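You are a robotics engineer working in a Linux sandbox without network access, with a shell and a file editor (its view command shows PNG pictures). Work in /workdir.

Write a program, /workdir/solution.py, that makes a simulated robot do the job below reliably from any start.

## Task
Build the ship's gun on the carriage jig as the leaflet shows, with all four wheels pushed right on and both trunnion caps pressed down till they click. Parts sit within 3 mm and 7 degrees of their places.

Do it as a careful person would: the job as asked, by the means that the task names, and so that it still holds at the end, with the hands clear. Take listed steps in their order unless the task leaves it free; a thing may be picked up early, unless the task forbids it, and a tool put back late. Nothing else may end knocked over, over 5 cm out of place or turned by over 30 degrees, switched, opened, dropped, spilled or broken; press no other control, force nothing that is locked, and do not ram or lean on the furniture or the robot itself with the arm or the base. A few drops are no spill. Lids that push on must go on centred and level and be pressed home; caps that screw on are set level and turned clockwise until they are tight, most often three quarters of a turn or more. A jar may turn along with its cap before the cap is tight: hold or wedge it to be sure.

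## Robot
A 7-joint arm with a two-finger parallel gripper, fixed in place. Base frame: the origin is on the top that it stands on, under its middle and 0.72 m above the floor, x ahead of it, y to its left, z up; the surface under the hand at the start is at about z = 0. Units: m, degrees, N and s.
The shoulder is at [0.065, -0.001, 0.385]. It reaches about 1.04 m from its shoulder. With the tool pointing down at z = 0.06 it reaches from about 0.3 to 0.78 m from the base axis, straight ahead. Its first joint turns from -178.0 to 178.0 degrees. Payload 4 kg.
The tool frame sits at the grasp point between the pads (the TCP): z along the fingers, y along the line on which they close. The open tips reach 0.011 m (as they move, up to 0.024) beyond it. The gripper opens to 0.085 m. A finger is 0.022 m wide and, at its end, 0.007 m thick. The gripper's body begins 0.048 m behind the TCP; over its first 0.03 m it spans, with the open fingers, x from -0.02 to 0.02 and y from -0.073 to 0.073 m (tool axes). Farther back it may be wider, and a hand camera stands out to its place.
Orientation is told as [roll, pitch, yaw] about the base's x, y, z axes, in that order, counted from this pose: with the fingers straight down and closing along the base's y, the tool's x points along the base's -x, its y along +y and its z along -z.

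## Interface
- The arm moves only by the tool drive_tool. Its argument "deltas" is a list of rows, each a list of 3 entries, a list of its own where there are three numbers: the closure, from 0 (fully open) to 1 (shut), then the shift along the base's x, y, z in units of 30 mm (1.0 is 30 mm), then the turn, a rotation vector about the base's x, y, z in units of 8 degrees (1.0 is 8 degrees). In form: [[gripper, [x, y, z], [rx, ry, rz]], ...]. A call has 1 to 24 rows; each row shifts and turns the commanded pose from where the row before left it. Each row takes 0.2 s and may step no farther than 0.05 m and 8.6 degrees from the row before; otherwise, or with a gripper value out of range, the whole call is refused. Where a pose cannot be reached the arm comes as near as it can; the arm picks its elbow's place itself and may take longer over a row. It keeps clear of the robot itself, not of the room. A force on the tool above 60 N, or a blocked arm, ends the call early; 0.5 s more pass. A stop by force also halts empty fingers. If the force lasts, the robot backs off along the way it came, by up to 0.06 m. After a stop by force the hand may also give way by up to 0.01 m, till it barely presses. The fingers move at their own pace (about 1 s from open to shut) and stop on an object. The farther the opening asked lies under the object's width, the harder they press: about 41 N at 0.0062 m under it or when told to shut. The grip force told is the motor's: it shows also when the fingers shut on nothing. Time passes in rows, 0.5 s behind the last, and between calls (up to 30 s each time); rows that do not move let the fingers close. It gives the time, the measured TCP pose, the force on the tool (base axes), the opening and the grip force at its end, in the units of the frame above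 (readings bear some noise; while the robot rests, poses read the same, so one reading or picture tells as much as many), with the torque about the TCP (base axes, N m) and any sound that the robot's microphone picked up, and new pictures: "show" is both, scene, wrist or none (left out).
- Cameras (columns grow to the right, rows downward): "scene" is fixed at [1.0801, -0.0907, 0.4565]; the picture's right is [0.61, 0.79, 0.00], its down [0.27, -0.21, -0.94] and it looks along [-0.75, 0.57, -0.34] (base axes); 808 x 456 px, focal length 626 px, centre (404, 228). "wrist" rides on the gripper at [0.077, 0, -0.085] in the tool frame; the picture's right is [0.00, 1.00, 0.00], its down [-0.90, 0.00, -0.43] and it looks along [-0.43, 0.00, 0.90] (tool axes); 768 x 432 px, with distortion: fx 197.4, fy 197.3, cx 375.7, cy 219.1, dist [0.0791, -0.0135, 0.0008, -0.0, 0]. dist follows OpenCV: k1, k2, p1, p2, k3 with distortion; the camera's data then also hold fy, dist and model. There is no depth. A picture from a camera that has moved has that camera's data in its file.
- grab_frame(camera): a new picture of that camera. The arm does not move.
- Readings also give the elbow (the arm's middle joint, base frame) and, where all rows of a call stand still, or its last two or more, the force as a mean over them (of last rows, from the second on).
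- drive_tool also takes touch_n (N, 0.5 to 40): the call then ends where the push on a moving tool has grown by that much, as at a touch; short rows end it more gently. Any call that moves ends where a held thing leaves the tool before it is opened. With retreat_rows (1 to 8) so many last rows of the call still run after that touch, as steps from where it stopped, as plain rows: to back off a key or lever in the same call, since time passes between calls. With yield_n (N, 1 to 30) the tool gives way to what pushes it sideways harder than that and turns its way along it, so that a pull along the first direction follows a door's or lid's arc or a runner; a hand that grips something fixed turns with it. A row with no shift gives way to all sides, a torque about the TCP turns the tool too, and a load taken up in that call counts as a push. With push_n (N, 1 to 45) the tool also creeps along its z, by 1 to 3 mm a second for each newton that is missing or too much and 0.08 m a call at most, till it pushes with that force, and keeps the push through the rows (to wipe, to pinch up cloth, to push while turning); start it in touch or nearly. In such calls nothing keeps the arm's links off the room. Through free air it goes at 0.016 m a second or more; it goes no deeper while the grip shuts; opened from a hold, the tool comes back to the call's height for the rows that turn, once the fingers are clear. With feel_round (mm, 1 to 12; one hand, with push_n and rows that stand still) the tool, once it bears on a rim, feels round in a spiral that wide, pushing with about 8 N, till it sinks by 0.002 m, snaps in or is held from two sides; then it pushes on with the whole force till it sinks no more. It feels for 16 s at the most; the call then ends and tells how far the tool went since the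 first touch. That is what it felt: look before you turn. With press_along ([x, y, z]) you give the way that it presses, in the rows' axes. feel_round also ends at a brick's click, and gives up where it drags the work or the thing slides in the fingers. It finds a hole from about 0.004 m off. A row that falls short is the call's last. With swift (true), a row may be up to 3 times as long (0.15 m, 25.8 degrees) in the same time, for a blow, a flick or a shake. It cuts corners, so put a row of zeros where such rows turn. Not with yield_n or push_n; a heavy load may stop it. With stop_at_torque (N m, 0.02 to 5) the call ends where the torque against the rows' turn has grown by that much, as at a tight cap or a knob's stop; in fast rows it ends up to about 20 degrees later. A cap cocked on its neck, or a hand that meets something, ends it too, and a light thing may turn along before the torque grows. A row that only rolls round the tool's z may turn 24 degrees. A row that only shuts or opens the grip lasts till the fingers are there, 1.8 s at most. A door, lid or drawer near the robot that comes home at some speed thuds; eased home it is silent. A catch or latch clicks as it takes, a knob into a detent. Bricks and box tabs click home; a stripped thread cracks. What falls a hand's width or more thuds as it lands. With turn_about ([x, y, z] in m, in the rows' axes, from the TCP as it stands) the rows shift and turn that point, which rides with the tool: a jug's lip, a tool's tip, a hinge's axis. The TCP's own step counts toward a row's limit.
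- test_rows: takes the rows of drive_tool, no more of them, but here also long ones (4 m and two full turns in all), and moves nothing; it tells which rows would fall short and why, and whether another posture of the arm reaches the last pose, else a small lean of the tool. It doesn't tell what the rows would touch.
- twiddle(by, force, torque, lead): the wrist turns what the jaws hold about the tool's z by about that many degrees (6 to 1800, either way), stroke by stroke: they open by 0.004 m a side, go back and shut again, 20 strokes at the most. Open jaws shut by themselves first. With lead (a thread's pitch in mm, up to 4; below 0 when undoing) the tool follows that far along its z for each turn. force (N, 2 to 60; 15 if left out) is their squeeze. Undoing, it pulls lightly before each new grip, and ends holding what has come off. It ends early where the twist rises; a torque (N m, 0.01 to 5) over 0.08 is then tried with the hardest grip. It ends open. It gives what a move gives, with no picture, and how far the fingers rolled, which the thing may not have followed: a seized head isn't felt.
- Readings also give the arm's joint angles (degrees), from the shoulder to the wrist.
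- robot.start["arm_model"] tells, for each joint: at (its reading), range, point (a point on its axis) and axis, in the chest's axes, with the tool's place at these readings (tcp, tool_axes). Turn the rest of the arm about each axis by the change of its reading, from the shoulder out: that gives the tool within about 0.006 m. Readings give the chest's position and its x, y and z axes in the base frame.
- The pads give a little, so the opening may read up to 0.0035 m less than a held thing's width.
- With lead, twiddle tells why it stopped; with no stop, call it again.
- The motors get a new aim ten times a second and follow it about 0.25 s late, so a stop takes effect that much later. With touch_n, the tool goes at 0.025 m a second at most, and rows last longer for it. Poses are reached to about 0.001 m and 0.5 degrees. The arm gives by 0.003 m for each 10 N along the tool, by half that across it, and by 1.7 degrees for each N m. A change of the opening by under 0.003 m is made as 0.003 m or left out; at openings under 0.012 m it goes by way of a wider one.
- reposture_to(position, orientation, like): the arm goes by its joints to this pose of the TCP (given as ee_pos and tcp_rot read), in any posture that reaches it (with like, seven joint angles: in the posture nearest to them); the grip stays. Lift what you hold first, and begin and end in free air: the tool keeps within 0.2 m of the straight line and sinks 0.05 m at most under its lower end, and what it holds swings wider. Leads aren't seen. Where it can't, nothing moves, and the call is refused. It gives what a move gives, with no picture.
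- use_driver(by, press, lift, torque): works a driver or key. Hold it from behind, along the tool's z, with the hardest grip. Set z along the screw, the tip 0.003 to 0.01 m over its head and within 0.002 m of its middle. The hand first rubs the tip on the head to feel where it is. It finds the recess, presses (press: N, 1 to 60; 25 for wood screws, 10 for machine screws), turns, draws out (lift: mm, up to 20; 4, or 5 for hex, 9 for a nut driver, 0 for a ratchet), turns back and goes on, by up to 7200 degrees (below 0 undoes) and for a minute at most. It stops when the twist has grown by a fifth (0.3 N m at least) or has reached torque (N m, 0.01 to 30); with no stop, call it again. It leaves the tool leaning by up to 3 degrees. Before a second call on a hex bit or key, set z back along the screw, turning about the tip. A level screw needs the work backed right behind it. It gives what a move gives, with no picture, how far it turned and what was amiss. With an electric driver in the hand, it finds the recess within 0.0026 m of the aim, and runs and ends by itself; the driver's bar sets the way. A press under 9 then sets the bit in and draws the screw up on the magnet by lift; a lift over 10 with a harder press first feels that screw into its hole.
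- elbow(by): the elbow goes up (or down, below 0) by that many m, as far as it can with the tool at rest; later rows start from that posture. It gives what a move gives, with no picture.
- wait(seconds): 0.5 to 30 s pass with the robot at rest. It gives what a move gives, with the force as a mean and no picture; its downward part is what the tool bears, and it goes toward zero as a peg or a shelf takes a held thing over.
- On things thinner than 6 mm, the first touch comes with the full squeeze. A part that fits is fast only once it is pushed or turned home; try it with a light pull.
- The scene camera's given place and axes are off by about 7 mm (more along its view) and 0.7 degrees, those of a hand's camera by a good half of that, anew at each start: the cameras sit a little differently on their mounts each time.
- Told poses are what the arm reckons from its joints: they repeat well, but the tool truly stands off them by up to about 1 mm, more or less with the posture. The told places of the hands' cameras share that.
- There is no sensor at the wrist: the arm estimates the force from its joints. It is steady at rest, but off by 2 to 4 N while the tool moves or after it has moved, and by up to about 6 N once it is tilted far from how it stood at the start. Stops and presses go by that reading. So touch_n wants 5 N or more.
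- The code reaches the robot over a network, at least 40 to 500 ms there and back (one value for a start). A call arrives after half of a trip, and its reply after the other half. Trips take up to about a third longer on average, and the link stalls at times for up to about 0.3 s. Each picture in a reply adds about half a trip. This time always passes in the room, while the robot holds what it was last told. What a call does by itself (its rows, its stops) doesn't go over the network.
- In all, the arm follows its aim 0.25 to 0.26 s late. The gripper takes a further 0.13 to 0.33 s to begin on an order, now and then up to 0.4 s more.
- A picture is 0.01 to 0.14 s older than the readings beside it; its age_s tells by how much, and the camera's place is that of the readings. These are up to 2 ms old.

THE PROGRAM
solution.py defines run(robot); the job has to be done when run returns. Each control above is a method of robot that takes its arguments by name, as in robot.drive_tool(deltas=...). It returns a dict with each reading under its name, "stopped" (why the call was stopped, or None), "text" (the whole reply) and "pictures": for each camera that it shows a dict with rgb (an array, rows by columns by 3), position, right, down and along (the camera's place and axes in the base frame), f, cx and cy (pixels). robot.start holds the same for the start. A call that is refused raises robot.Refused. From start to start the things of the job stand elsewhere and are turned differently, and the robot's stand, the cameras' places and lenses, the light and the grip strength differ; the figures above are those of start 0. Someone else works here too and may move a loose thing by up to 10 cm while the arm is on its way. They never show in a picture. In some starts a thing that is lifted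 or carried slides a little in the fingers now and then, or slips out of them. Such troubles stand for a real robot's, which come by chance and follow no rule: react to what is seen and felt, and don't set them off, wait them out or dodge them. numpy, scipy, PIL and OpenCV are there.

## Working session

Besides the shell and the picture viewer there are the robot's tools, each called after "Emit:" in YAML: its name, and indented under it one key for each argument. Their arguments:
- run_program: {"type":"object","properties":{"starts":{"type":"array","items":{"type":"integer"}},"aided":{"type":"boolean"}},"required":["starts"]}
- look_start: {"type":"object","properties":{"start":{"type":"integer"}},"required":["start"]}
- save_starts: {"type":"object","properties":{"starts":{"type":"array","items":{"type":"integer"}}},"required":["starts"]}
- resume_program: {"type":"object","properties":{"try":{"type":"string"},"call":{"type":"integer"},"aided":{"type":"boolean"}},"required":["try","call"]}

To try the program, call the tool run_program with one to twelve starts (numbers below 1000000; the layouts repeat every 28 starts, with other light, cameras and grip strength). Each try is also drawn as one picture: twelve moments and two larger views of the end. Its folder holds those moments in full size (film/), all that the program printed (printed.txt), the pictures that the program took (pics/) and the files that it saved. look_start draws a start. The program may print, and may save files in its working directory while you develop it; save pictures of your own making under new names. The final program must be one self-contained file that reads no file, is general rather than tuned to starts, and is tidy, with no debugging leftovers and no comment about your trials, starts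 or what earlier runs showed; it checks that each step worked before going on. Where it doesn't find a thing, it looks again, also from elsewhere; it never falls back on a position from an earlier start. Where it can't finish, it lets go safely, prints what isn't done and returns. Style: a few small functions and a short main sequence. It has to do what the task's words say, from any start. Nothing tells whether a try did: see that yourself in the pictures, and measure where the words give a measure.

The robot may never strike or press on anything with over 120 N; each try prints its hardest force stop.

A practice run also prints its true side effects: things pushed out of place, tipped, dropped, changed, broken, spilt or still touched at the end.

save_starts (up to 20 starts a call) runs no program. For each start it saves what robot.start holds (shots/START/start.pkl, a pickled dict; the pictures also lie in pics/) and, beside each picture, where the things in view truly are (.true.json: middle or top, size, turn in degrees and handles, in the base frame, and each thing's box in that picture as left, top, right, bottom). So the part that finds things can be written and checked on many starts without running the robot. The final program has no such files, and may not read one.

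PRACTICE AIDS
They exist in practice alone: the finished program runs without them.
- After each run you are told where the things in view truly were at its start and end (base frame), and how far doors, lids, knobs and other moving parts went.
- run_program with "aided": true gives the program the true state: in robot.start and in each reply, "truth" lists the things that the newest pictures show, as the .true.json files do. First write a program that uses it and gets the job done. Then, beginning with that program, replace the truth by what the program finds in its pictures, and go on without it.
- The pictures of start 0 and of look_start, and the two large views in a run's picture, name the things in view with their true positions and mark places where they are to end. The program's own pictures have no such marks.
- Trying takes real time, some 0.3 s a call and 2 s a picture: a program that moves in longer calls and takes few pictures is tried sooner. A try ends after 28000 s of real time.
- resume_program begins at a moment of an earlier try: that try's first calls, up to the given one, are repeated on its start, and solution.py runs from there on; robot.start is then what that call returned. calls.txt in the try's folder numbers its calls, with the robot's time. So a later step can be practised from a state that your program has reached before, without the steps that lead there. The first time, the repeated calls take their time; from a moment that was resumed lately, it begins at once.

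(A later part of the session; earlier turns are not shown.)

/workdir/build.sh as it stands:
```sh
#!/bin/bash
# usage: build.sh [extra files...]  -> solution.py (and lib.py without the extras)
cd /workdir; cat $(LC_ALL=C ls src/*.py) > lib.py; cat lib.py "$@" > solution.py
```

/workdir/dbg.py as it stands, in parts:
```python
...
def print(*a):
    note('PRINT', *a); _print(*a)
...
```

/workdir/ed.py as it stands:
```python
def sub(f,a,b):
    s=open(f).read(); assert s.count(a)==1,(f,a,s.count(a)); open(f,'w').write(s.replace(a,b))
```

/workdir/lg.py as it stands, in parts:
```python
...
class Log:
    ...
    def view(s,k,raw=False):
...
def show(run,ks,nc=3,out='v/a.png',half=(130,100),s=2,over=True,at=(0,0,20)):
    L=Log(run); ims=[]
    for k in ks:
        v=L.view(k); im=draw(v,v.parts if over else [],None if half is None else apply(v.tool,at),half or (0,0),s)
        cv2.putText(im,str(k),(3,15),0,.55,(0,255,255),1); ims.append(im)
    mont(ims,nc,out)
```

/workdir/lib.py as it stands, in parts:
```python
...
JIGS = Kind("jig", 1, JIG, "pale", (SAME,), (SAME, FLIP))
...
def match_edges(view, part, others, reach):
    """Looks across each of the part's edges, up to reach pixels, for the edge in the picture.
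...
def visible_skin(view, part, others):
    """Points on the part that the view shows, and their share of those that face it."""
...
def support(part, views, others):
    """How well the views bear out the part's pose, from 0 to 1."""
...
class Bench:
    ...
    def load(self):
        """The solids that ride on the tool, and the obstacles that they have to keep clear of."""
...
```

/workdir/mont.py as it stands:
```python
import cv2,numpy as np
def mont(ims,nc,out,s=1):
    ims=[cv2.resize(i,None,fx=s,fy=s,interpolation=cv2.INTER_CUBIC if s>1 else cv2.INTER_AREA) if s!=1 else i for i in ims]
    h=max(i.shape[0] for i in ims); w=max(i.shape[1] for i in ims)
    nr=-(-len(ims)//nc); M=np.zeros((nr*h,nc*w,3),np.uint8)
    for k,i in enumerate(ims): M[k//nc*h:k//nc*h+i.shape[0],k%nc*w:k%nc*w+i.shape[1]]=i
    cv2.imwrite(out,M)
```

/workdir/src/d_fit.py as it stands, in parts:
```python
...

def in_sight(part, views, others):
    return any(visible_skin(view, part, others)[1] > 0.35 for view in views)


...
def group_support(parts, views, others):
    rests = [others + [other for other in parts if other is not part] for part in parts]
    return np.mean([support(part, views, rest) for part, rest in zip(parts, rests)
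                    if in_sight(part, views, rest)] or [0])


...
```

```bash
cd /workdir; export OMP_NUM_THREADS=1 OPENBLAS_NUM_THREADS=1; grep -v "seated 0.00" runs/020_start1/x_notes.txt | sed -n 25,50p | cut -c1-200; python3 - <<E
from lg import *
L=Log('020_start1')
ks=[k for k,h in enumerate(L.shots) if h['held'] and h['parts'][h['held'][0]][0]=='wheel']
print(ks)
for k in ks[:2]:
    v=L.view(k)
    g=[p for p in v.parts if p.kind is JIGS or p.seat]
    for p in g:
        rest=[q for q in v.parts if q is not p]
        pts,sh=visible_skin(v,p,rest)
        print(k,p.kind.name,len(pts),round(sh,2),round(support(p,[v],rest),2),len(match_edges(v,p,rest,2)[3]))
show('020_start1',ks[:2],nc=2,half=None,s=1)
E
```

```text
 98 p31  picked cheek [ 0.5 -0.6 -0.1 -0.0  0.1  0.1] 8.90 43.80
101 p32    slid [-0.1  0.2 -0.0 -0.1 -0.2  0.1] 0.58 wide [-0.2  0.2  0.2 -0.1 -0.2  0.1] 0.58 TRUE [ 0.5  0.5 -0.3 -0.0]
101 p32    stays [ 0.0  0.0 -0.1] 0.73
103 p33    slid [0.0 0.0 0.0 0.0 0.0 0.0] 0.60 wide [ 0.0  0.0 -0.0  0.0  0.0 -0.0] 0.60 TRUE [-0.1  0.3 -0.1 -0.1]
103 p33    stays [ 0.0 -0.0 -0.1] 0.66
105 p33    at [-0.3 -0.0 11.7] [-0.6 -0.5 -0.2]
106 p33    at [-0.1 -0.3  0.1] [-0.4 -2.7  6.0]
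106 p33    at [-0.1 -0.3  0.1] [-0.4 -2.7  6.0]
112 p35    jig [-0.0 -0.2  0.2] 0.59 1
112 p35    check left cheek [-0.5 -0.2  0.0  0.1  0.2 -0.0] apart 0.58 seated 0.61 free 0.71
112 p35  plan right cheek 0.18 [-14.0   0.0 -43.5   0.0   0.0 180.0] 23 23
124 p39  picked cheek [ 0.1 -0.4 -0.5 -0.2 -0.1  0.1] 8.90 43.20
127 p40    slid [-0.0  0.2 -0.1 -0.0 -0.1  0.0] 0.58 wide [ 0.0  0.2 -0.1 -0.0 -0.0  0.0] 0.58 TRUE [-0.3 -0.0 -0.0 -0.3]
127 p40    stays [-0.2 -0.1  0.0] 0.58
129 p41    slid [ 0.0  0.0  0.1  0.0 -0.0  0.0] 0.60 wide [ 0.1  0.0 -0.1  0.1 -0.1  0.0] 0.60 TRUE [ 0.2 -0.3  0.3 -0.3]
129 p41    stays [-0.3  0.0 -0.1] 0.74
133 p41    at [ 0.1 -0.4 11.3] [-2.2 -1.0 -0.2]
134 p41    at [ 0.5 -0.3  0.1] [-2.8 -1.3  6.0]
134 p41    at [ 0.5 -0.3  0.1] [-2.8 -1.3  6.0]
140 p43    jig [ 0.2 -0.1 -0.0] 0.53 1
140 p43    check right cheek [ 0.2 -0.1  0.1  0.4  0.0  0.0] apart 0.48 seated 0.64 free 0.72
140 p43  plan front right wheel 1.89 [ -0.0   8.8 -15.3   7.9  -7.9  89.8] 45 45
154 p47  picked wheel [ 0.1 -0.4 -0.2  0.2 -0.1  0.1] 30.70 43.90
158 p48    slid [ 0.2  0.1  0.1 -0.1  0.4  0.0] 0.68 wide [ 0.7  0.1 -0.6  0.0  0.1  0.2] 0.68 TRUE [-0.5  0.2 -0.1 -0.3]
158 p48    stays [ 0.2  0.2 -0.2] 0.00
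163 p50    jig [ 0.0  0.1 -0.0] 0.69 1
[47, 48, 49, 50, 51, 52, 53, 54, 55, 56, 57, 58, 59, 76, 77, 78, 79, 80, 81, 82, 83, 84, 85, 86, 87, 88, 105, 106, 107, 108, 109, 110, 111, 112, 113, 114, 115, 116, 117, 134, 135, 136, 137, 138, 139, 140, 141, 142, 143, 144, 145, 146, 163, 164, 165, 166, 167, 168, 169, 170, 171, 172, 173, 174, 175, 192, 193, 194, 195, 196, 197, 198, 199, 200, 201, 202, 203, 204]
47 jig 25 0.16 0.2 111
47 cheek 32 0.26 0.85 52
47 cheek 0 0.0 0.0 0
47 axletree 11 0.13 0.78 54
47 axletree 5 0.04 0.0 56
48 jig 30 0.24 0.72 158
48 cheek 34 0.89 0.63 305
48 cheek 110 0.94 0.78 383
48 axletree 27 0.3 0.55 123
48 axletree 57 0.45 0.56 163
```

View /workdir/v/a.png

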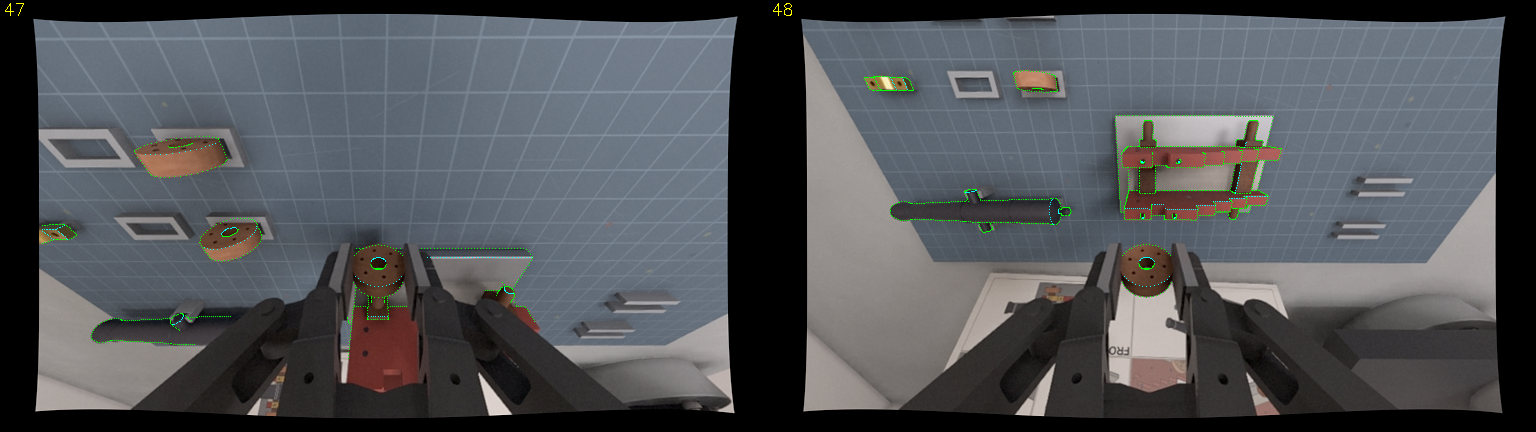

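```bash
cd /workdir; export OMP_NUM_THREADS=1 OPENBLAS_NUM_THREADS=1; python3 - <<E
from ed import sub
sub('src/d_fit.py','''def in_sight(part, views, others):
    return any(visible_skin(view, part, others)[1] > 0.35 for view in views)
''','''def visibility(part, views, others):
    return max((visible_skin(view, part, others)[1] for view in views), default=0)


def in_sight(part, views, others):
    return visibility(part, views, others) > 0.35
''')
sub('src/d_fit.py','''    return np.mean([support(part, views, rest) for part, rest in zip(parts, rests)
                    if in_sight(part, views, rest)] or [0])
''','''    return np.average([support(part, views, rest) for part, rest in zip(parts, rests)],
                      weights=[visibility(part, views, rest) + 1e-6 for part, rest in zip(parts, rests)])
''')
E
./build.sh dbg.py; python3 - <<E
from lg import *
import types
for s in (1,2,4,6,8,10,12,15,17,19):
    L=Log(f'020_start{s}') if s!=1 else Log('020_start1')
    L.dir
    d=pickle.load(open(f'runs/020_start{s}/x_log.pkl','rb')); L.__dict__.update(d)
    ks=[k for k,h in enumerate(L.shots) if h['held'] and h['parts'][h['held'][0]][0]=='wheel']
    v=L.view(ks[0])
    g=[p for p in v.parts if p.kind is JIGS or p.seat]
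    print(s,ks[0],round(group_support(g,[v],[p for p in v.parts if p not in g]),2))
E
```

```text
1 47 0.5
2 61 0.55
4 54 0.62
6 47 0.58
8 53 0.64
10 46 0.51
12 54 0.56
15 47 0.58
17 47 0.51
19 47 0.6
```

Emit:
run_program:
  starts: [1,2,4,6,10,12,15,17]
  aided: true

```text
start 1: the program ran to its end; ended at 1368 s after 733 calls; force stops 0; side effects: none; picture: runs/021_start1/film.png
truly, at the start (base frame, m): axletree middle [0.391, 0.503, 0.019], turned -40.0 degrees; carriage cheek middle [0.18, 0.234, 0.036], turned 90.0 degrees; axletree middle [0.299, 0.277, 0.019], turned -155.0 degrees; carriage cheek middle [0.235, 0.234, 0.036], turned 90.0 degrees; carriage wheel middle [0.31, 0.613, 0.024], turned -84.0 degrees; carriage wheel middle [0.292, 0.709, 0.024], turned -23.0 degrees; carriage wheel middle [0.424, 0.615, 0.024], turned -64.0 degrees; carriage wheel middle [0.385, 0.652, 0.024], turned 90.0 degrees; quoin middle [0.402, 0.38, 0.021], turned 40.0 degrees; gun barrel middle [0.21, 0.674, 0.028], turned 90.0 degrees; trunnion cap middle [0.33, 0.725, 0.021], turned 90.0 degrees; trunnion cap middle [0.385, 0.725, 0.021], turned 90.0 degrees; gun carriage board middle [0.29, 0.45, 0.014], turned 90.0 degrees
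truly, at the end (base frame, m): axletree middle [0.255, 0.407, 0.044], turned -90.0 degrees; carriage cheek middle [0.276, 0.45, 0.071], turned 90.0 degrees; axletree middle [0.254, 0.495, 0.044], turned 90.0 degrees; carriage cheek middle [0.229, 0.45, 0.071], turned 90.0 degrees; carriage wheel middle [0.29, 0.495, 0.043], turned 90.0 degrees; carriage wheel middle [0.219, 0.407, 0.044], turned -90.0 degrees; carriage wheel middle [0.29, 0.407, 0.043], turned -90.0 degrees; quoin middle [0.255, 0.402, 0.06], turned 90.0 degrees; gun barrel middle [0.257, 0.476, 0.071], turned 85.0 degrees; trunnion cap middle [0.38, 0.394, 0.014], turned 89.0 degrees; trunnion cap middle [0.221, 0.487, 0.095], turned -90.0 degrees; carriage jig middle [0.255, 0.451, 0.027], turned 90.0 degrees; gun carriage board middle [0.29, 0.45, 0.014], turned 90.0 degrees; gun carriage leaflet middle [-0.034, 0.551, 0.133], turned 91.0 degrees
the left trunnion cap is not in its place
the right trunnion cap did not go in
the barrel is not in its place
no axletree is in sight
the arm was stopped on its way
the arm was stopped on its way
the arm was stopped on its way
the arm was stopped on its way
the arm was stopped on its way
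the arm was stopped on its way
the arm was stopped on its way
the arm was stopped on its way
the arm was stopped on its way
the arm was stopped on its way
the front axletree could not be fitted
Not fitted: front axletree, rear axletree, left cheek, right cheek, front left wheel, rear left wheel, quoin, barrel, left trunnion cap, right trunnion cap
real 1794 cpu 189 calls 733 pics 241

start 2: the program ran to its end; ended at 909 s after 556 calls; force stops 0; side effects: none; picture: runs/021_start2/film.png
truly, at the start (base frame, m): axletree middle [0.478, 0.535, 0.007], turned 17.0 degrees; carriage cheek middle [0.18, 0.234, 0.036], turned 90.0 degrees; axletree middle [0.424, 0.409, 0.019], turned -44.0 degrees; carriage cheek middle [0.235, 0.234, 0.036], turned 90.0 degrees; carriage wheel middle [0.33, 0.59, 0.024], turned 90.0 degrees; carriage wheel middle [0.293, 0.662, 0.024], turned 85.0 degrees; carriage wheel middle [0.385, 0.59, 0.024], turned 90.0 degrees; carriage wheel middle [0.441, 0.7, 0.024], turned -60.0 degrees; quoin middle [0.387, 0.174, 0.021], turned 67.0 degrees; gun barrel middle [0.21, 0.673, 0.028], turned 90.0 degrees; trunnion cap middle [0.33, 0.725, 0.021], turned 90.0 degrees; trunnion cap middle [0.385, 0.725, 0.021], turned 90.0 degrees; gun carriage leaflet middle [-0.026, 0.496, 0.133], turned 93.0 degrees; carriage jig middle [0.255, 0.45, 0.027], turned 90.0 degrees; gun carriage board middle [0.29, 0.45, 0.014], turned 90.0 degrees
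truly, at the end (base frame, m): axletree middle [0.255, 0.406, 0.044], turned -91.0 degrees; carriage cheek middle [0.276, 0.449, 0.071], turned 90.0 degrees; axletree middle [0.255, 0.494, 0.044], turned -90.0 degrees; carriage cheek middle [0.234, 0.451, 0.074], turned 88.0 degrees; carriage wheel middle [0.29, 0.406, 0.043], turned 89.0 degrees; carriage wheel middle [0.291, 0.494, 0.043], turned -91.0 degrees; carriage wheel middle [0.22, 0.407, 0.043], turned -92.0 degrees; quoin middle [0.254, 0.401, 0.06], turned 90.0 degrees; gun barrel middle [0.257, 0.481, 0.087], turned 86.0 degrees; trunnion cap middle [0.33, 0.725, 0.021], turned 90.0 degrees; trunnion cap middle [0.234, 0.489, 0.098], turned -92.0 degrees; carriage jig middle [0.255, 0.45, 0.027], turned 90.0 degrees; gun carriage board middle [0.29, 0.45, 0.014], turned 90.0 degrees; gun carriage leaflet middle [-0.026, 0.496, 0.133], turned 93.0 degrees
the trunnion cap slipped out of the fingers
no cheek is in sight
the arm was stopped on its way
the arm was stopped on its way
the arm was stopped on its way
the arm was stopped on its way
the arm was stopped on its way
the arm was stopped on its way
the arm was stopped on its way
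the arm was stopped on its way
the arm was stopped on its way
the arm was stopped on its way
the left cheek could not be fitted
Not fitted: left cheek, front left wheel, quoin, barrel, left trunnion cap, right trunnion cap
real 1026 cpu 149 calls 556 pics 186

start 4: the program ran to its end; ended at 622 s after 418 calls; force stops 0; side effects: none; picture: runs/021_start4/film.png
truly, at the start (base frame, m): axletree middle [0.706, 0.497, 0.019], turned -80.0 degrees; carriage cheek middle [0.616, 0.33, 0.036], turned -180.0 degrees; axletree middle [0.586, 0.58, 0.019], turned -126.0 degrees; carriage cheek middle [0.616, 0.385, 0.036], turned -180.0 degrees; carriage wheel middle [0.237, 0.445, 0.024], turned -24.0 degrees; carriage wheel middle [0.198, 0.48, 0.024], turned 180.0 degrees; carriage wheel middle [0.239, 0.64, 0.005], turned 164.0 degrees; carriage wheel middle [0.198, 0.535, 0.024], turned 180.0 degrees; quoin middle [0.399, 0.584, 0.021], turned -142.0 degrees; gun barrel middle [0.176, 0.36, 0.028], turned -180.0 degrees; trunnion cap middle [0.125, 0.48, 0.021], turned 180.0 degrees; trunnion cap middle [0.125, 0.535, 0.021], turned 180.0 degrees; gun carriage leaflet middle [0.501, 0.138, 0.133], turned -176.0 degrees
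truly, at the end (base frame, m): axletree middle [0.357, 0.405, 0.044], turned -180.0 degrees; carriage cheek middle [0.402, 0.385, 0.071], turned -180.0 degrees; axletree middle [0.445, 0.405, 0.044], turned -180.0 degrees; carriage cheek middle [0.402, 0.425, 0.071], turned -180.0 degrees; carriage wheel middle [0.444, 0.44, 0.043], turned 0.0 degrees; carriage wheel middle [0.356, 0.44, 0.044], turned -180.0 degrees; carriage wheel middle [0.445, 0.37, 0.043], turned -180.0 degrees; quoin middle [0.45, 0.405, 0.06], turned -180.0 degrees; gun barrel middle [0.371, 0.405, 0.087], turned -180.0 degrees; trunnion cap middle [0.365, 0.385, 0.096], turned -180.0 degrees; trunnion cap middle [0.365, 0.425, 0.096], turned -180.0 degrees; carriage jig middle [0.4, 0.405, 0.027], turned 180.0 degrees; gun carriage board middle [0.4, 0.44, 0.014], turned 180.0 degrees; gun carriage leaflet middle [0.501, 0.138, 0.133], turned -176.0 degrees
The gun is built.
real 730 cpu 93 calls 418 pics 131

start 6: the program ran to its end; ended at 780 s after 519 calls; force stops 0; side effects: none; picture: runs/021_start6/film.png
truly, at the start (base frame, m): axletree middle [0.342, 0.311, 0.019], turned 31.0 degrees; carriage cheek middle [0.13, 0.234, 0.036], turned 90.0 degrees; axletree middle [0.225, 0.281, 0.019], turned 177.0 degrees; carriage cheek middle [0.185, 0.234, 0.036], turned 90.0 degrees; carriage wheel middle [0.28, 0.59, 0.024], turned 90.0 degrees; carriage wheel middle [0.28, 0.652, 0.024], turned 90.0 degrees; carriage wheel middle [0.335, 0.59, 0.024], turned 90.0 degrees; carriage wheel middle [0.335, 0.652, 0.024], turned 90.0 degrees; quoin middle [0.426, 0.361, 0.012], turned 38.0 degrees; gun barrel middle [0.16, 0.673, 0.028], turned 90.0 degrees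; trunnion cap middle [0.28, 0.725, 0.021], turned 90.0 degrees; trunnion cap middle [0.335, 0.725, 0.021], turned 90.0 degrees; carriage jig middle [0.205, 0.45, 0.027], turned 90.0 degrees; gun carriage leaflet middle [-0.081, 0.559, 0.133], turned 86.0 degrees; gun carriage board middle [0.24, 0.45, 0.014], turned 90.0 degrees
truly, at the end (base frame, m): axletree middle [0.206, 0.495, 0.044], turned -90.0 degrees; carriage cheek middle [0.226, 0.45, 0.071], turned 90.0 degrees; axletree middle [0.206, 0.407, 0.044], turned 90.0 degrees; carriage cheek middle [0.185, 0.45, 0.071], turned 90.0 degrees; carriage wheel middle [0.171, 0.407, 0.043], turned -90.0 degrees; carriage wheel middle [0.169, 0.495, 0.043], turned 90.0 degrees; carriage wheel middle [0.241, 0.407, 0.043], turned -90.0 degrees; carriage wheel middle [0.241, 0.495, 0.043], turned -90.0 degrees; quoin middle [0.205, 0.402, 0.06], turned 90.0 degrees; gun barrel middle [0.205, 0.481, 0.087], turned 90.0 degrees; trunnion cap middle [0.226, 0.487, 0.096], turned -90.0 degrees; trunnion cap middle [0.185, 0.487, 0.096], turned -90.0 degrees; carriage jig middle [0.205, 0.451, 0.027], turned 90.0 degrees; gun carriage board middle [0.24, 0.45, 0.014], turned 90.0 degrees; gun carriage leaflet middle [-0.081, 0.559, 0.133], turned 86.0 degrees
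the quoin is not in its place
the trunnion cap slipped out of the fingers
The gun is built.
real 1024 cpu 109 calls 519 pics 154

start 10: the program ran to its end; ended at 776 s after 507 calls; force stops 0; side effects: none; picture: runs/021_start10/film.png
truly, at the start (base frame, m): axletree middle [0.244, 0.292, 0.019], turned 162.0 degrees; carriage cheek middle [0.13, 0.234, 0.036], turned 90.0 degrees; axletree middle [0.399, 0.47, 0.019], turned 16.0 degrees; carriage cheek middle [0.185, 0.234, 0.036], turned 90.0 degrees; carriage wheel middle [0.28, 0.59, 0.024], turned 90.0 degrees; carriage wheel middle [0.251, 0.663, 0.024], turned -150.0 degrees; carriage wheel middle [0.421, 0.63, 0.015], turned 145.0 degrees; carriage wheel middle [0.374, 0.69, 0.024], turned -109.0 degrees; quoin middle [0.391, 0.192, 0.021], turned -31.0 degrees; gun barrel middle [0.098, 0.613, 0.022], turned -94.0 degrees; trunnion cap middle [0.28, 0.725, 0.021], turned 90.0 degrees; trunnion cap middle [0.335, 0.725, 0.021], turned 90.0 degrees; carriage jig middle [0.205, 0.45, 0.027], turned 90.0 degrees; gun carriage board middle [0.24, 0.45, 0.014], turned 90.0 degrees; gun carriage leaflet middle [-0.078, 0.451, 0.133], turned 86.0 degrees
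truly, at the end (base frame, m): axletree middle [0.205, 0.494, 0.044], turned 90.0 degrees; carriage cheek middle [0.225, 0.449, 0.071], turned 90.0 degrees; axletree middle [0.205, 0.406, 0.044], turned -90.0 degrees; carriage cheek middle [0.185, 0.449, 0.071], turned 90.0 degrees; carriage wheel middle [0.24, 0.494, 0.044], turned 90.0 degrees; carriage wheel middle [0.24, 0.406, 0.043], turned 90.0 degrees; carriage wheel middle [0.17, 0.494, 0.044], turned 90.0 degrees; carriage wheel middle [0.17, 0.406, 0.044], turned -90.0 degrees; quoin middle [0.205, 0.401, 0.06], turned 90.0 degrees; gun barrel middle [0.205, 0.479, 0.087], turned 90.0 degrees; trunnion cap middle [0.226, 0.486, 0.096], turned -90.0 degrees; trunnion cap middle [0.185, 0.486, 0.096], turned -90.0 degrees; carriage jig middle [0.205, 0.45, 0.027], turned 90.0 degrees; gun carriage board middle [0.24, 0.45, 0.014], turned 90.0 degrees; gun carriage leaflet middle [-0.078, 0.451, 0.133], turned 86.0 degrees
the fingers missed the trunnion cap
the fingers missed the trunnion cap
The gun is built.
real 945 cpu 109 calls 507 pics 153

start 12: the program ran to its end; ended at 972 s after 613 calls; force stops 0; side effects: none; picture: runs/021_start12/film.png
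truly, at the start (base frame, m): axletree middle [0.728, 0.385, 0.019], turned 6.0 degrees; carriage cheek middle [0.616, 0.33, 0.036], turned 180.0 degrees; axletree middle [0.734, 0.572, 0.017], turned 130.0 degrees; carriage cheek middle [0.616, 0.385, 0.036], turned 180.0 degrees; carriage wheel middle [0.26, 0.48, 0.024], turned 180.0 degrees; carriage wheel middle [0.198, 0.48, 0.024], turned 180.0 degrees; carriage wheel middle [0.26, 0.535, 0.024], turned 180.0 degrees; carriage wheel middle [0.198, 0.535, 0.024], turned 180.0 degrees; quoin middle [0.446, 0.494, 0.021], turned -86.0 degrees; gun barrel middle [0.203, 0.294, 0.022], turned 7.0 degrees; trunnion cap middle [0.125, 0.48, 0.021], turned 180.0 degrees; trunnion cap middle [0.125, 0.535, 0.021], turned 180.0 degrees; gun carriage board middle [0.4, 0.44, 0.014], turned 180.0 degrees; carriage jig middle [0.4, 0.405, 0.027], turned 180.0 degrees
truly, at the end (base frame, m): axletree middle [0.356, 0.406, 0.044], turned 180.0 degrees; carriage cheek middle [0.402, 0.386, 0.071], turned 180.0 degrees; axletree middle [0.445, 0.406, 0.044], turned 180.0 degrees; carriage cheek middle [0.402, 0.426, 0.071], turned 180.0 degrees; carriage wheel middle [0.445, 0.441, 0.043], turned 180.0 degrees; carriage wheel middle [0.356, 0.37, 0.043], turned 180.0 degrees; carriage wheel middle [0.445, 0.371, 0.043], turned 0.0 degrees; carriage wheel middle [0.356, 0.441, 0.043], turned 180.0 degrees; quoin middle [0.449, 0.406, 0.06], turned 180.0 degrees; gun barrel middle [0.371, 0.406, 0.087], turned 179.0 degrees; trunnion cap middle [0.365, 0.386, 0.096], turned -180.0 degrees; trunnion cap middle [0.365, 0.427, 0.096], turned 180.0 degrees; carriage jig middle [0.4, 0.405, 0.027], turned -180.0 degrees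; gun carriage board middle [0.4, 0.44, 0.014], turned -180.0 degrees; gun carriage leaflet middle [0.391, 0.117, 0.133], turned -175.0 degrees
the wheel slipped out of the fingers
the wheel slipped out of the fingers
the wheel slipped out of the fingers
the barrel slipped out of the fingers
The gun is built.
real 1175 cpu 131 calls 613 pics 194

start 15: the program ran to its end; ended at 442 s after 230 calls; force stops 0; side effects: none; picture: runs/021_start15/film.png
truly, at the start (base frame, m): axletree middle [0.754, -0.274, 0.017], turned 19.0 degrees; carriage cheek middle [0.598, -0.273, 0.036], turned 135.0 degrees; axletree middle [0.624, -0.002, 0.019], turned 15.0 degrees; carriage cheek middle [0.637, -0.234, 0.036], turned 135.0 degrees; carriage wheel middle [0.453, 0.085, 0.024], turned 135.0 degrees; carriage wheel middle [0.409, 0.129, 0.024], turned 135.0 degrees; carriage wheel middle [0.569, 0.16, 0.015], turned 144.0 degrees; carriage wheel middle [0.445, 0.238, 0.024], turned 9.0 degrees; quoin middle [0.742, -0.054, 0.021], turned 55.0 degrees; gun barrel middle [0.366, 0.005, 0.025], turned -151.0 degrees; trunnion cap middle [0.357, 0.18, 0.021], turned 135.0 degrees; trunnion cap middle [0.396, 0.219, 0.021], turned 135.0 degrees; gun carriage leaflet middle [0.299, -0.282, 0.133], turned 124.0 degrees; carriage jig middle [0.499, -0.067, 0.027], turned 135.0 degrees
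truly, at the end (base frame, m): axletree middle [0.573, -0.13, 0.016], turned 37.0 degrees; carriage cheek middle [0.598, -0.273, 0.036], turned 135.0 degrees; axletree middle [0.467, -0.036, 0.044], turned 135.0 degrees; carriage cheek middle [0.637, -0.234, 0.036], turned 135.0 degrees; carriage wheel middle [0.453, 0.085, 0.024], turned 135.0 degrees; carriage wheel middle [0.409, 0.129, 0.024], turned 135.0 degrees; carriage wheel middle [0.569, 0.16, 0.015], turned 144.0 degrees; carriage wheel middle [0.445, 0.238, 0.024], turned 9.0 degrees; quoin middle [0.742, -0.054, 0.021], turned 55.0 degrees; gun barrel middle [0.366, 0.005, 0.025], turned -151.0 degrees; trunnion cap middle [0.357, 0.18, 0.021], turned 135.0 degrees; trunnion cap middle [0.396, 0.219, 0.021], turned 135.0 degrees; carriage jig middle [0.499, -0.067, 0.027], turned 135.0 degrees; gun carriage board middle [0.523, -0.042, 0.014], turned 135.0 degrees; gun carriage leaflet middle [0.299, -0.282, 0.133], turned 124.0 degrees
the axletree slipped out of the fingers
there is no way to take the axletree
there is no way to take the axletree
there is no way to take the axletree
there is no way to take the axletree
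there is no way to take the axletree
the rear axletree could not be fitted
Not fitted: rear axletree, left cheek, right cheek, front right wheel, rear right wheel, front left wheel, rear left wheel, quoin, barrel, left trunnion cap, right trunnion cap
real 454 cpu 92 calls 230 pics 93

start 17: the program ran to its end; ended at 1228 s after 737 calls; force stops 0; side effects: none; picture: runs/021_start17/film.png
truly, at the start (base frame, m): axletree middle [0.344, 0.582, 0.019], turned 6.0 degrees; carriage cheek middle [0.616, 0.33, 0.036], turned 180.0 degrees; axletree middle [0.493, 0.598, 0.019], turned 91.0 degrees; carriage cheek middle [0.616, 0.385, 0.036], turned 180.0 degrees; carriage wheel middle [0.26, 0.48, 0.024], turned -180.0 degrees; carriage wheel middle [0.198, 0.48, 0.024], turned -180.0 degrees; carriage wheel middle [0.247, 0.558, 0.024], turned -97.0 degrees; carriage wheel middle [0.167, 0.567, 0.024], turned 68.0 degrees; quoin middle [0.693, 0.426, 0.021], turned 157.0 degrees; gun barrel middle [0.142, 0.335, 0.022], turned -86.0 degrees; trunnion cap middle [0.125, 0.48, 0.021], turned 180.0 degrees; trunnion cap middle [0.125, 0.535, 0.021], turned 180.0 degrees; carriage jig middle [0.4, 0.405, 0.027], turned 180.0 degrees; gun carriage leaflet middle [0.429, 0.117, 0.133], turned 175.0 degrees; gun carriage board middle [0.4, 0.44, 0.014], turned 180.0 degrees
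truly, at the end (base frame, m): axletree middle [0.357, 0.406, 0.044], turned 0.0 degrees; carriage cheek middle [0.402, 0.426, 0.071], turned 180.0 degrees; axletree middle [0.445, 0.405, 0.044], turned 180.0 degrees; carriage cheek middle [0.402, 0.386, 0.071], turned 180.0 degrees; carriage wheel middle [0.356, 0.371, 0.043], turned 180.0 degrees; carriage wheel middle [0.444, 0.37, 0.043], turned 180.0 degrees; carriage wheel middle [0.445, 0.441, 0.043], turned 0.0 degrees; carriage wheel middle [0.357, 0.441, 0.043], turned 0.0 degrees; quoin middle [0.45, 0.406, 0.06], turned 180.0 degrees; gun barrel middle [0.371, 0.406, 0.087], turned -180.0 degrees; trunnion cap middle [0.365, 0.386, 0.096], turned 180.0 degrees; trunnion cap middle [0.365, 0.426, 0.096], turned 180.0 degrees; carriage jig middle [0.4, 0.406, 0.027], turned 180.0 degrees; gun carriage board middle [0.4, 0.44, 0.014], turned 180.0 degrees; gun carriage leaflet middle [0.429, 0.117, 0.133], turned 175.0 degrees
the left cheek is not in its place
the jig is not where it was
there is no way to take the quoin
there is no way to take the quoin
there is no way to take the quoin
there is no way to take the quoin
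there is no way to take the quoin
there is no way to take the quoin
the quoin could not be fitted
Not fitted: quoin
real 1375 cpu 174 calls 737 pics 240
```

```bash
cd /workdir
grep -v "seated 0.00" runs/021_start1/x_notes.txt | grep -v "stays" | awk '/plan barrel/{f=1} f' | head -60 | cut -c1-190
```

```text
285 p87  plan barrel 0.33 [ 59.5   0.0 -16.0   0.0   0.0 180.0] 40.50 40.50
296 p91  picked barrel [ 0.5 -0.7 -1.3 -0.3 -0.1 -0.4] 27.40 44.10
299 p92    slid [-0.3  0.4  1.0 -0.0 -1.0  0.2] 0.35 wide [-0.4  1.1  0.3  0.0 -0.4  0.6] 0.49 TRUE [0.8 0.4 0.4 5.7]
301 p93    slid [ 0.1  0.6 -0.6 -0.1  0.3  0.4] 0.43 wide [-0.3  0.7 -0.6 -0.1  0.6  0.3] 0.46 TRUE [ 0.2  0.3 -0.8  5.9]
306 p93    at [-0.0  0.3 16.8] [ 0.1 -1.4 -2.2]
307 p93    at [ 0.3 -0.3  0.5] [-0.1 -1.5  4.3]
307 p93    at [ 0.3 -0.3  0.5] [-0.1 -1.5  4.3]
313 p95    jig [-0.1  0.1  0.0] 0.65 1
313 p95    check barrel [ 0.7  0.6  0.2 -1.5  0.1  0.2] apart 1.31 seated 0.28 free 0.45
313 p95  regrip trunnion cap 5.88 [-10.0   0.0 -28.5   0.0  23.0   0.0] 23 23
317 p97  replan
317 p97  regrip trunnion cap 4.79 [ -6.6   0.0 -29.6   0.0  15.0   0.0] 23 23
329 p101 picked trunnion cap [-0.0  0.3  0.2 -0.1  0.1 -0.0] 8.90 43.90
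332 p102   slid [-1.0  0.3  1.2 -0.2 -1.1  0.1] 0.68 wide [-3.1  0.4  4.7 -0.1 -8.7  0.1] 0.84 TRUE [ 0.2  0.6  0.5 -0.3]
339 p104 plan left trunnion cap 1.99 [  0.0  -5.0 -25.6   0.0   0.0 -90.0] 48 48
352 p108 picked trunnion cap [-0.1  0.8 -1.7 -0.3  0.2  0.1] 34.00 43.60
356 p109   slid [ 0.2  0.3  0.3 -0.3  0.5  0.1] 0.56 wide [ 2.6  0.3 -3.3 -0.4 12.4  0.3] 0.83 TRUE [ 0.3  0.4 -0.2 11.8]
358 p110   slid [ 0.2  0.0 -0.4 -0.1  0.4  0.1] 0.60 wide [ 1.7  0.0 -2.8 -0.2 11.1  0.1] 0.85 TRUE [-0.1  0.2 -0.5 10.9]
361 p110   at [0.1 0.1 7.7] [-1.0 -0.9 -1.6]
362 p110   at [ 0.5 -0.7  0.2] [-0.7 -3.1  5.3]
362 p110   at [ 0.5 -0.7  0.2] [-0.7 -3.1  5.3]
368 p112   jig [0.2 0.0 0.1] 0.50 1
368 p112   check left trunnion cap [ 0.5 -1.0  1.8 -6.7 -0.1 -0.1] apart 2.62 seated 0.24 free 0.70
368 p112 PRINT the left trunnion cap is not in its place
390 p122   jig [-0.1  0.1 -0.1] 0.57 1
390 p122   check right cheek [-0.1  0.1 -0.0  0.0 -0.2  0.1] apart 0.36 seated 0.68 free 0.70
390 p122   check left cheek [ 0.3  0.1  0.0  0.3  0.1 -0.1] apart 0.41 seated 0.53 free 0.58
390 p122   check barrel [ 0.8  0.6  0.0  0.8 -0.3 -0.3] apart 1.53 seated 0.30 free 0.44
390 p122   check quoin [ 0.4 -0.3  0.1 -0.4 -0.4 -0.0] apart 0.60 seated 0.56 free 0.58
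390 p122   check rear right wheel [-0.1 -0.1 -0.6 -0.5  0.0 -0.3] apart 0.67 seated 0.73 free 0.79
390 p122   check front left wheel [ 0.2 -0.1 -0.4 -0.4  0.0 -0.4] apart 0.57 seated 0.64 free 0.75
390 p122   check rear left wheel [ 0.2 -0.1 -0.2 -0.3  0.0 -0.3] apart 0.42 seated 0.63 free 0.66
390 p122   check front right wheel [ 0.1 -0.3 -0.4 -0.3  0.0  0.1] apart 0.61 seated 0.71 free 0.81
390 p122 ['jig', 'cheek*', 'cheek*', 'barrel*', 'quoin*', 'trunnion cap', 'trunnion cap', 'axletree*', 'axletree*', 'wheel*', 'wheel*', 'wheel*', 'wheel*']
390 p122 plan left trunnion cap 1.98 [  0.0  -5.0 -25.6   0.0   0.0 -90.0] 48 48
402 p126 picked trunnion cap [ 0.2  0.4 -0.5  0.1 -0.3 -0.0] 34.00 44.00
405 p127   slid [ 0.3  0.3 -0.0 -0.0  0.8 -0.2] 0.85 wide [ 1.6  0.4 -1.8  0.1  3.3 -0.3] 0.92 TRUE [ 0.9  0.4 -0.3  2.9]
407 p128   slid [ 0.2  0.1 -0.3  0.0  0.5 -0.1] 0.87 wide [ 1.1  0.1 -1.5  0.1  2.1 -0.1] 0.90 TRUE [ 0.3  0.1 -0.1  1.8]
410 p128   at [0.1 0.2 7.5] [-2.1 -0.9  0.8]
411 p128 HEARD 'snap'
411 p128   at [ 1.0 -0.9  0.4] [-0.1 -1.4  6.7]
411 p128   at [ 1.0 -0.9  0.4] [-0.1 -1.4  6.7]
417 p130   jig [ 0.3 -0.1  0.1] 0.51 1
417 p130   check left trunnion cap [ 0.3 -1.2  0.6 -7.7 -0.0 -0.3] apart 1.78 seated 0.44 free 0.64
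417 p130 regrip trunnion cap 4.18 [ -6.6   0.0 -29.6   0.0  15.0   0.0] 23 23
431 p134 picked trunnion cap [-0.3 -0.9 -0.0  0.2  0.1  0.0] 8.90 43.80
434 p135   slid [-1.2  0.4  1.6 -0.3 -1.3  0.1] 0.81 wide [-2.3  0.5  3.3 -0.1 -4.4  0.0] 0.86 TRUE [0.6 0.2 0.4 0.9]
441 p137 plan right trunnion cap 1.99 [  0.0  -5.0 -25.6   0.0   0.0 -90.0] 48 48
453 p141 picked trunnion cap [ 0.0 -0.7 -1.6  0.1  0.0  0.1] 34.00 44.10
456 p142   slid [ 0.1  0.3 -0.8 -0.2  0.3  0.1] 0.56 wide [ 1.0  0.3 -2.3 -0.5 11.1  0.5] 0.88 TRUE [-0.3 -0.0  0.2 10.5]
458 p143   slid [-0.0 -0.0  0.0 -0.0 -0.0  0.0] 0.83 wide [-0.6 -0.0  0.8 -0.1 -0.2  0.0] 0.82 TRUE [-1.7  0.1  2.1  0.5]
465 p143   at [ 0.2 -0.3  7.4] [-2.3 -0.4 -0.3]
466 p143   at [ 0.2 -1.2  2.6] [-2.4 -3.3 12.4]
467 p143   at [ 1.4 -1.5  2.7] [-0.2 -3.2  5.8]
473 p145   jig [0.0 0.4 0.0] 0.58 1
475 p146   slid [-0.1  0.1 -0.0  0.0 -0.3 -0.1] 0.63 wide [ 12.9  -0.0 -18.8   0.1 -12.5  -0.2] 0.60 TRUE [-1.7 -0.4  2.0  1.8]
477 p147   slid [-0.1 -0.1  0.2  0.1 -0.3 -0.1] 0.81 wide [-0.3 -0.1  0.4  0.1 -1.4 -0.1] 0.81 TRUE [-1.4 -0.8  2.5  0.8]
479 p147   at [ 0.3 -0.1  8.2] [-1.4  1.0 -0.1]
480 p147   at [ 1.1 -1.4  2.9] [-0.2 -2.1  9.6]
481 p147   at [ 1.9 -2.1  3.2] [-2.0 -3.5  5.4]
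```

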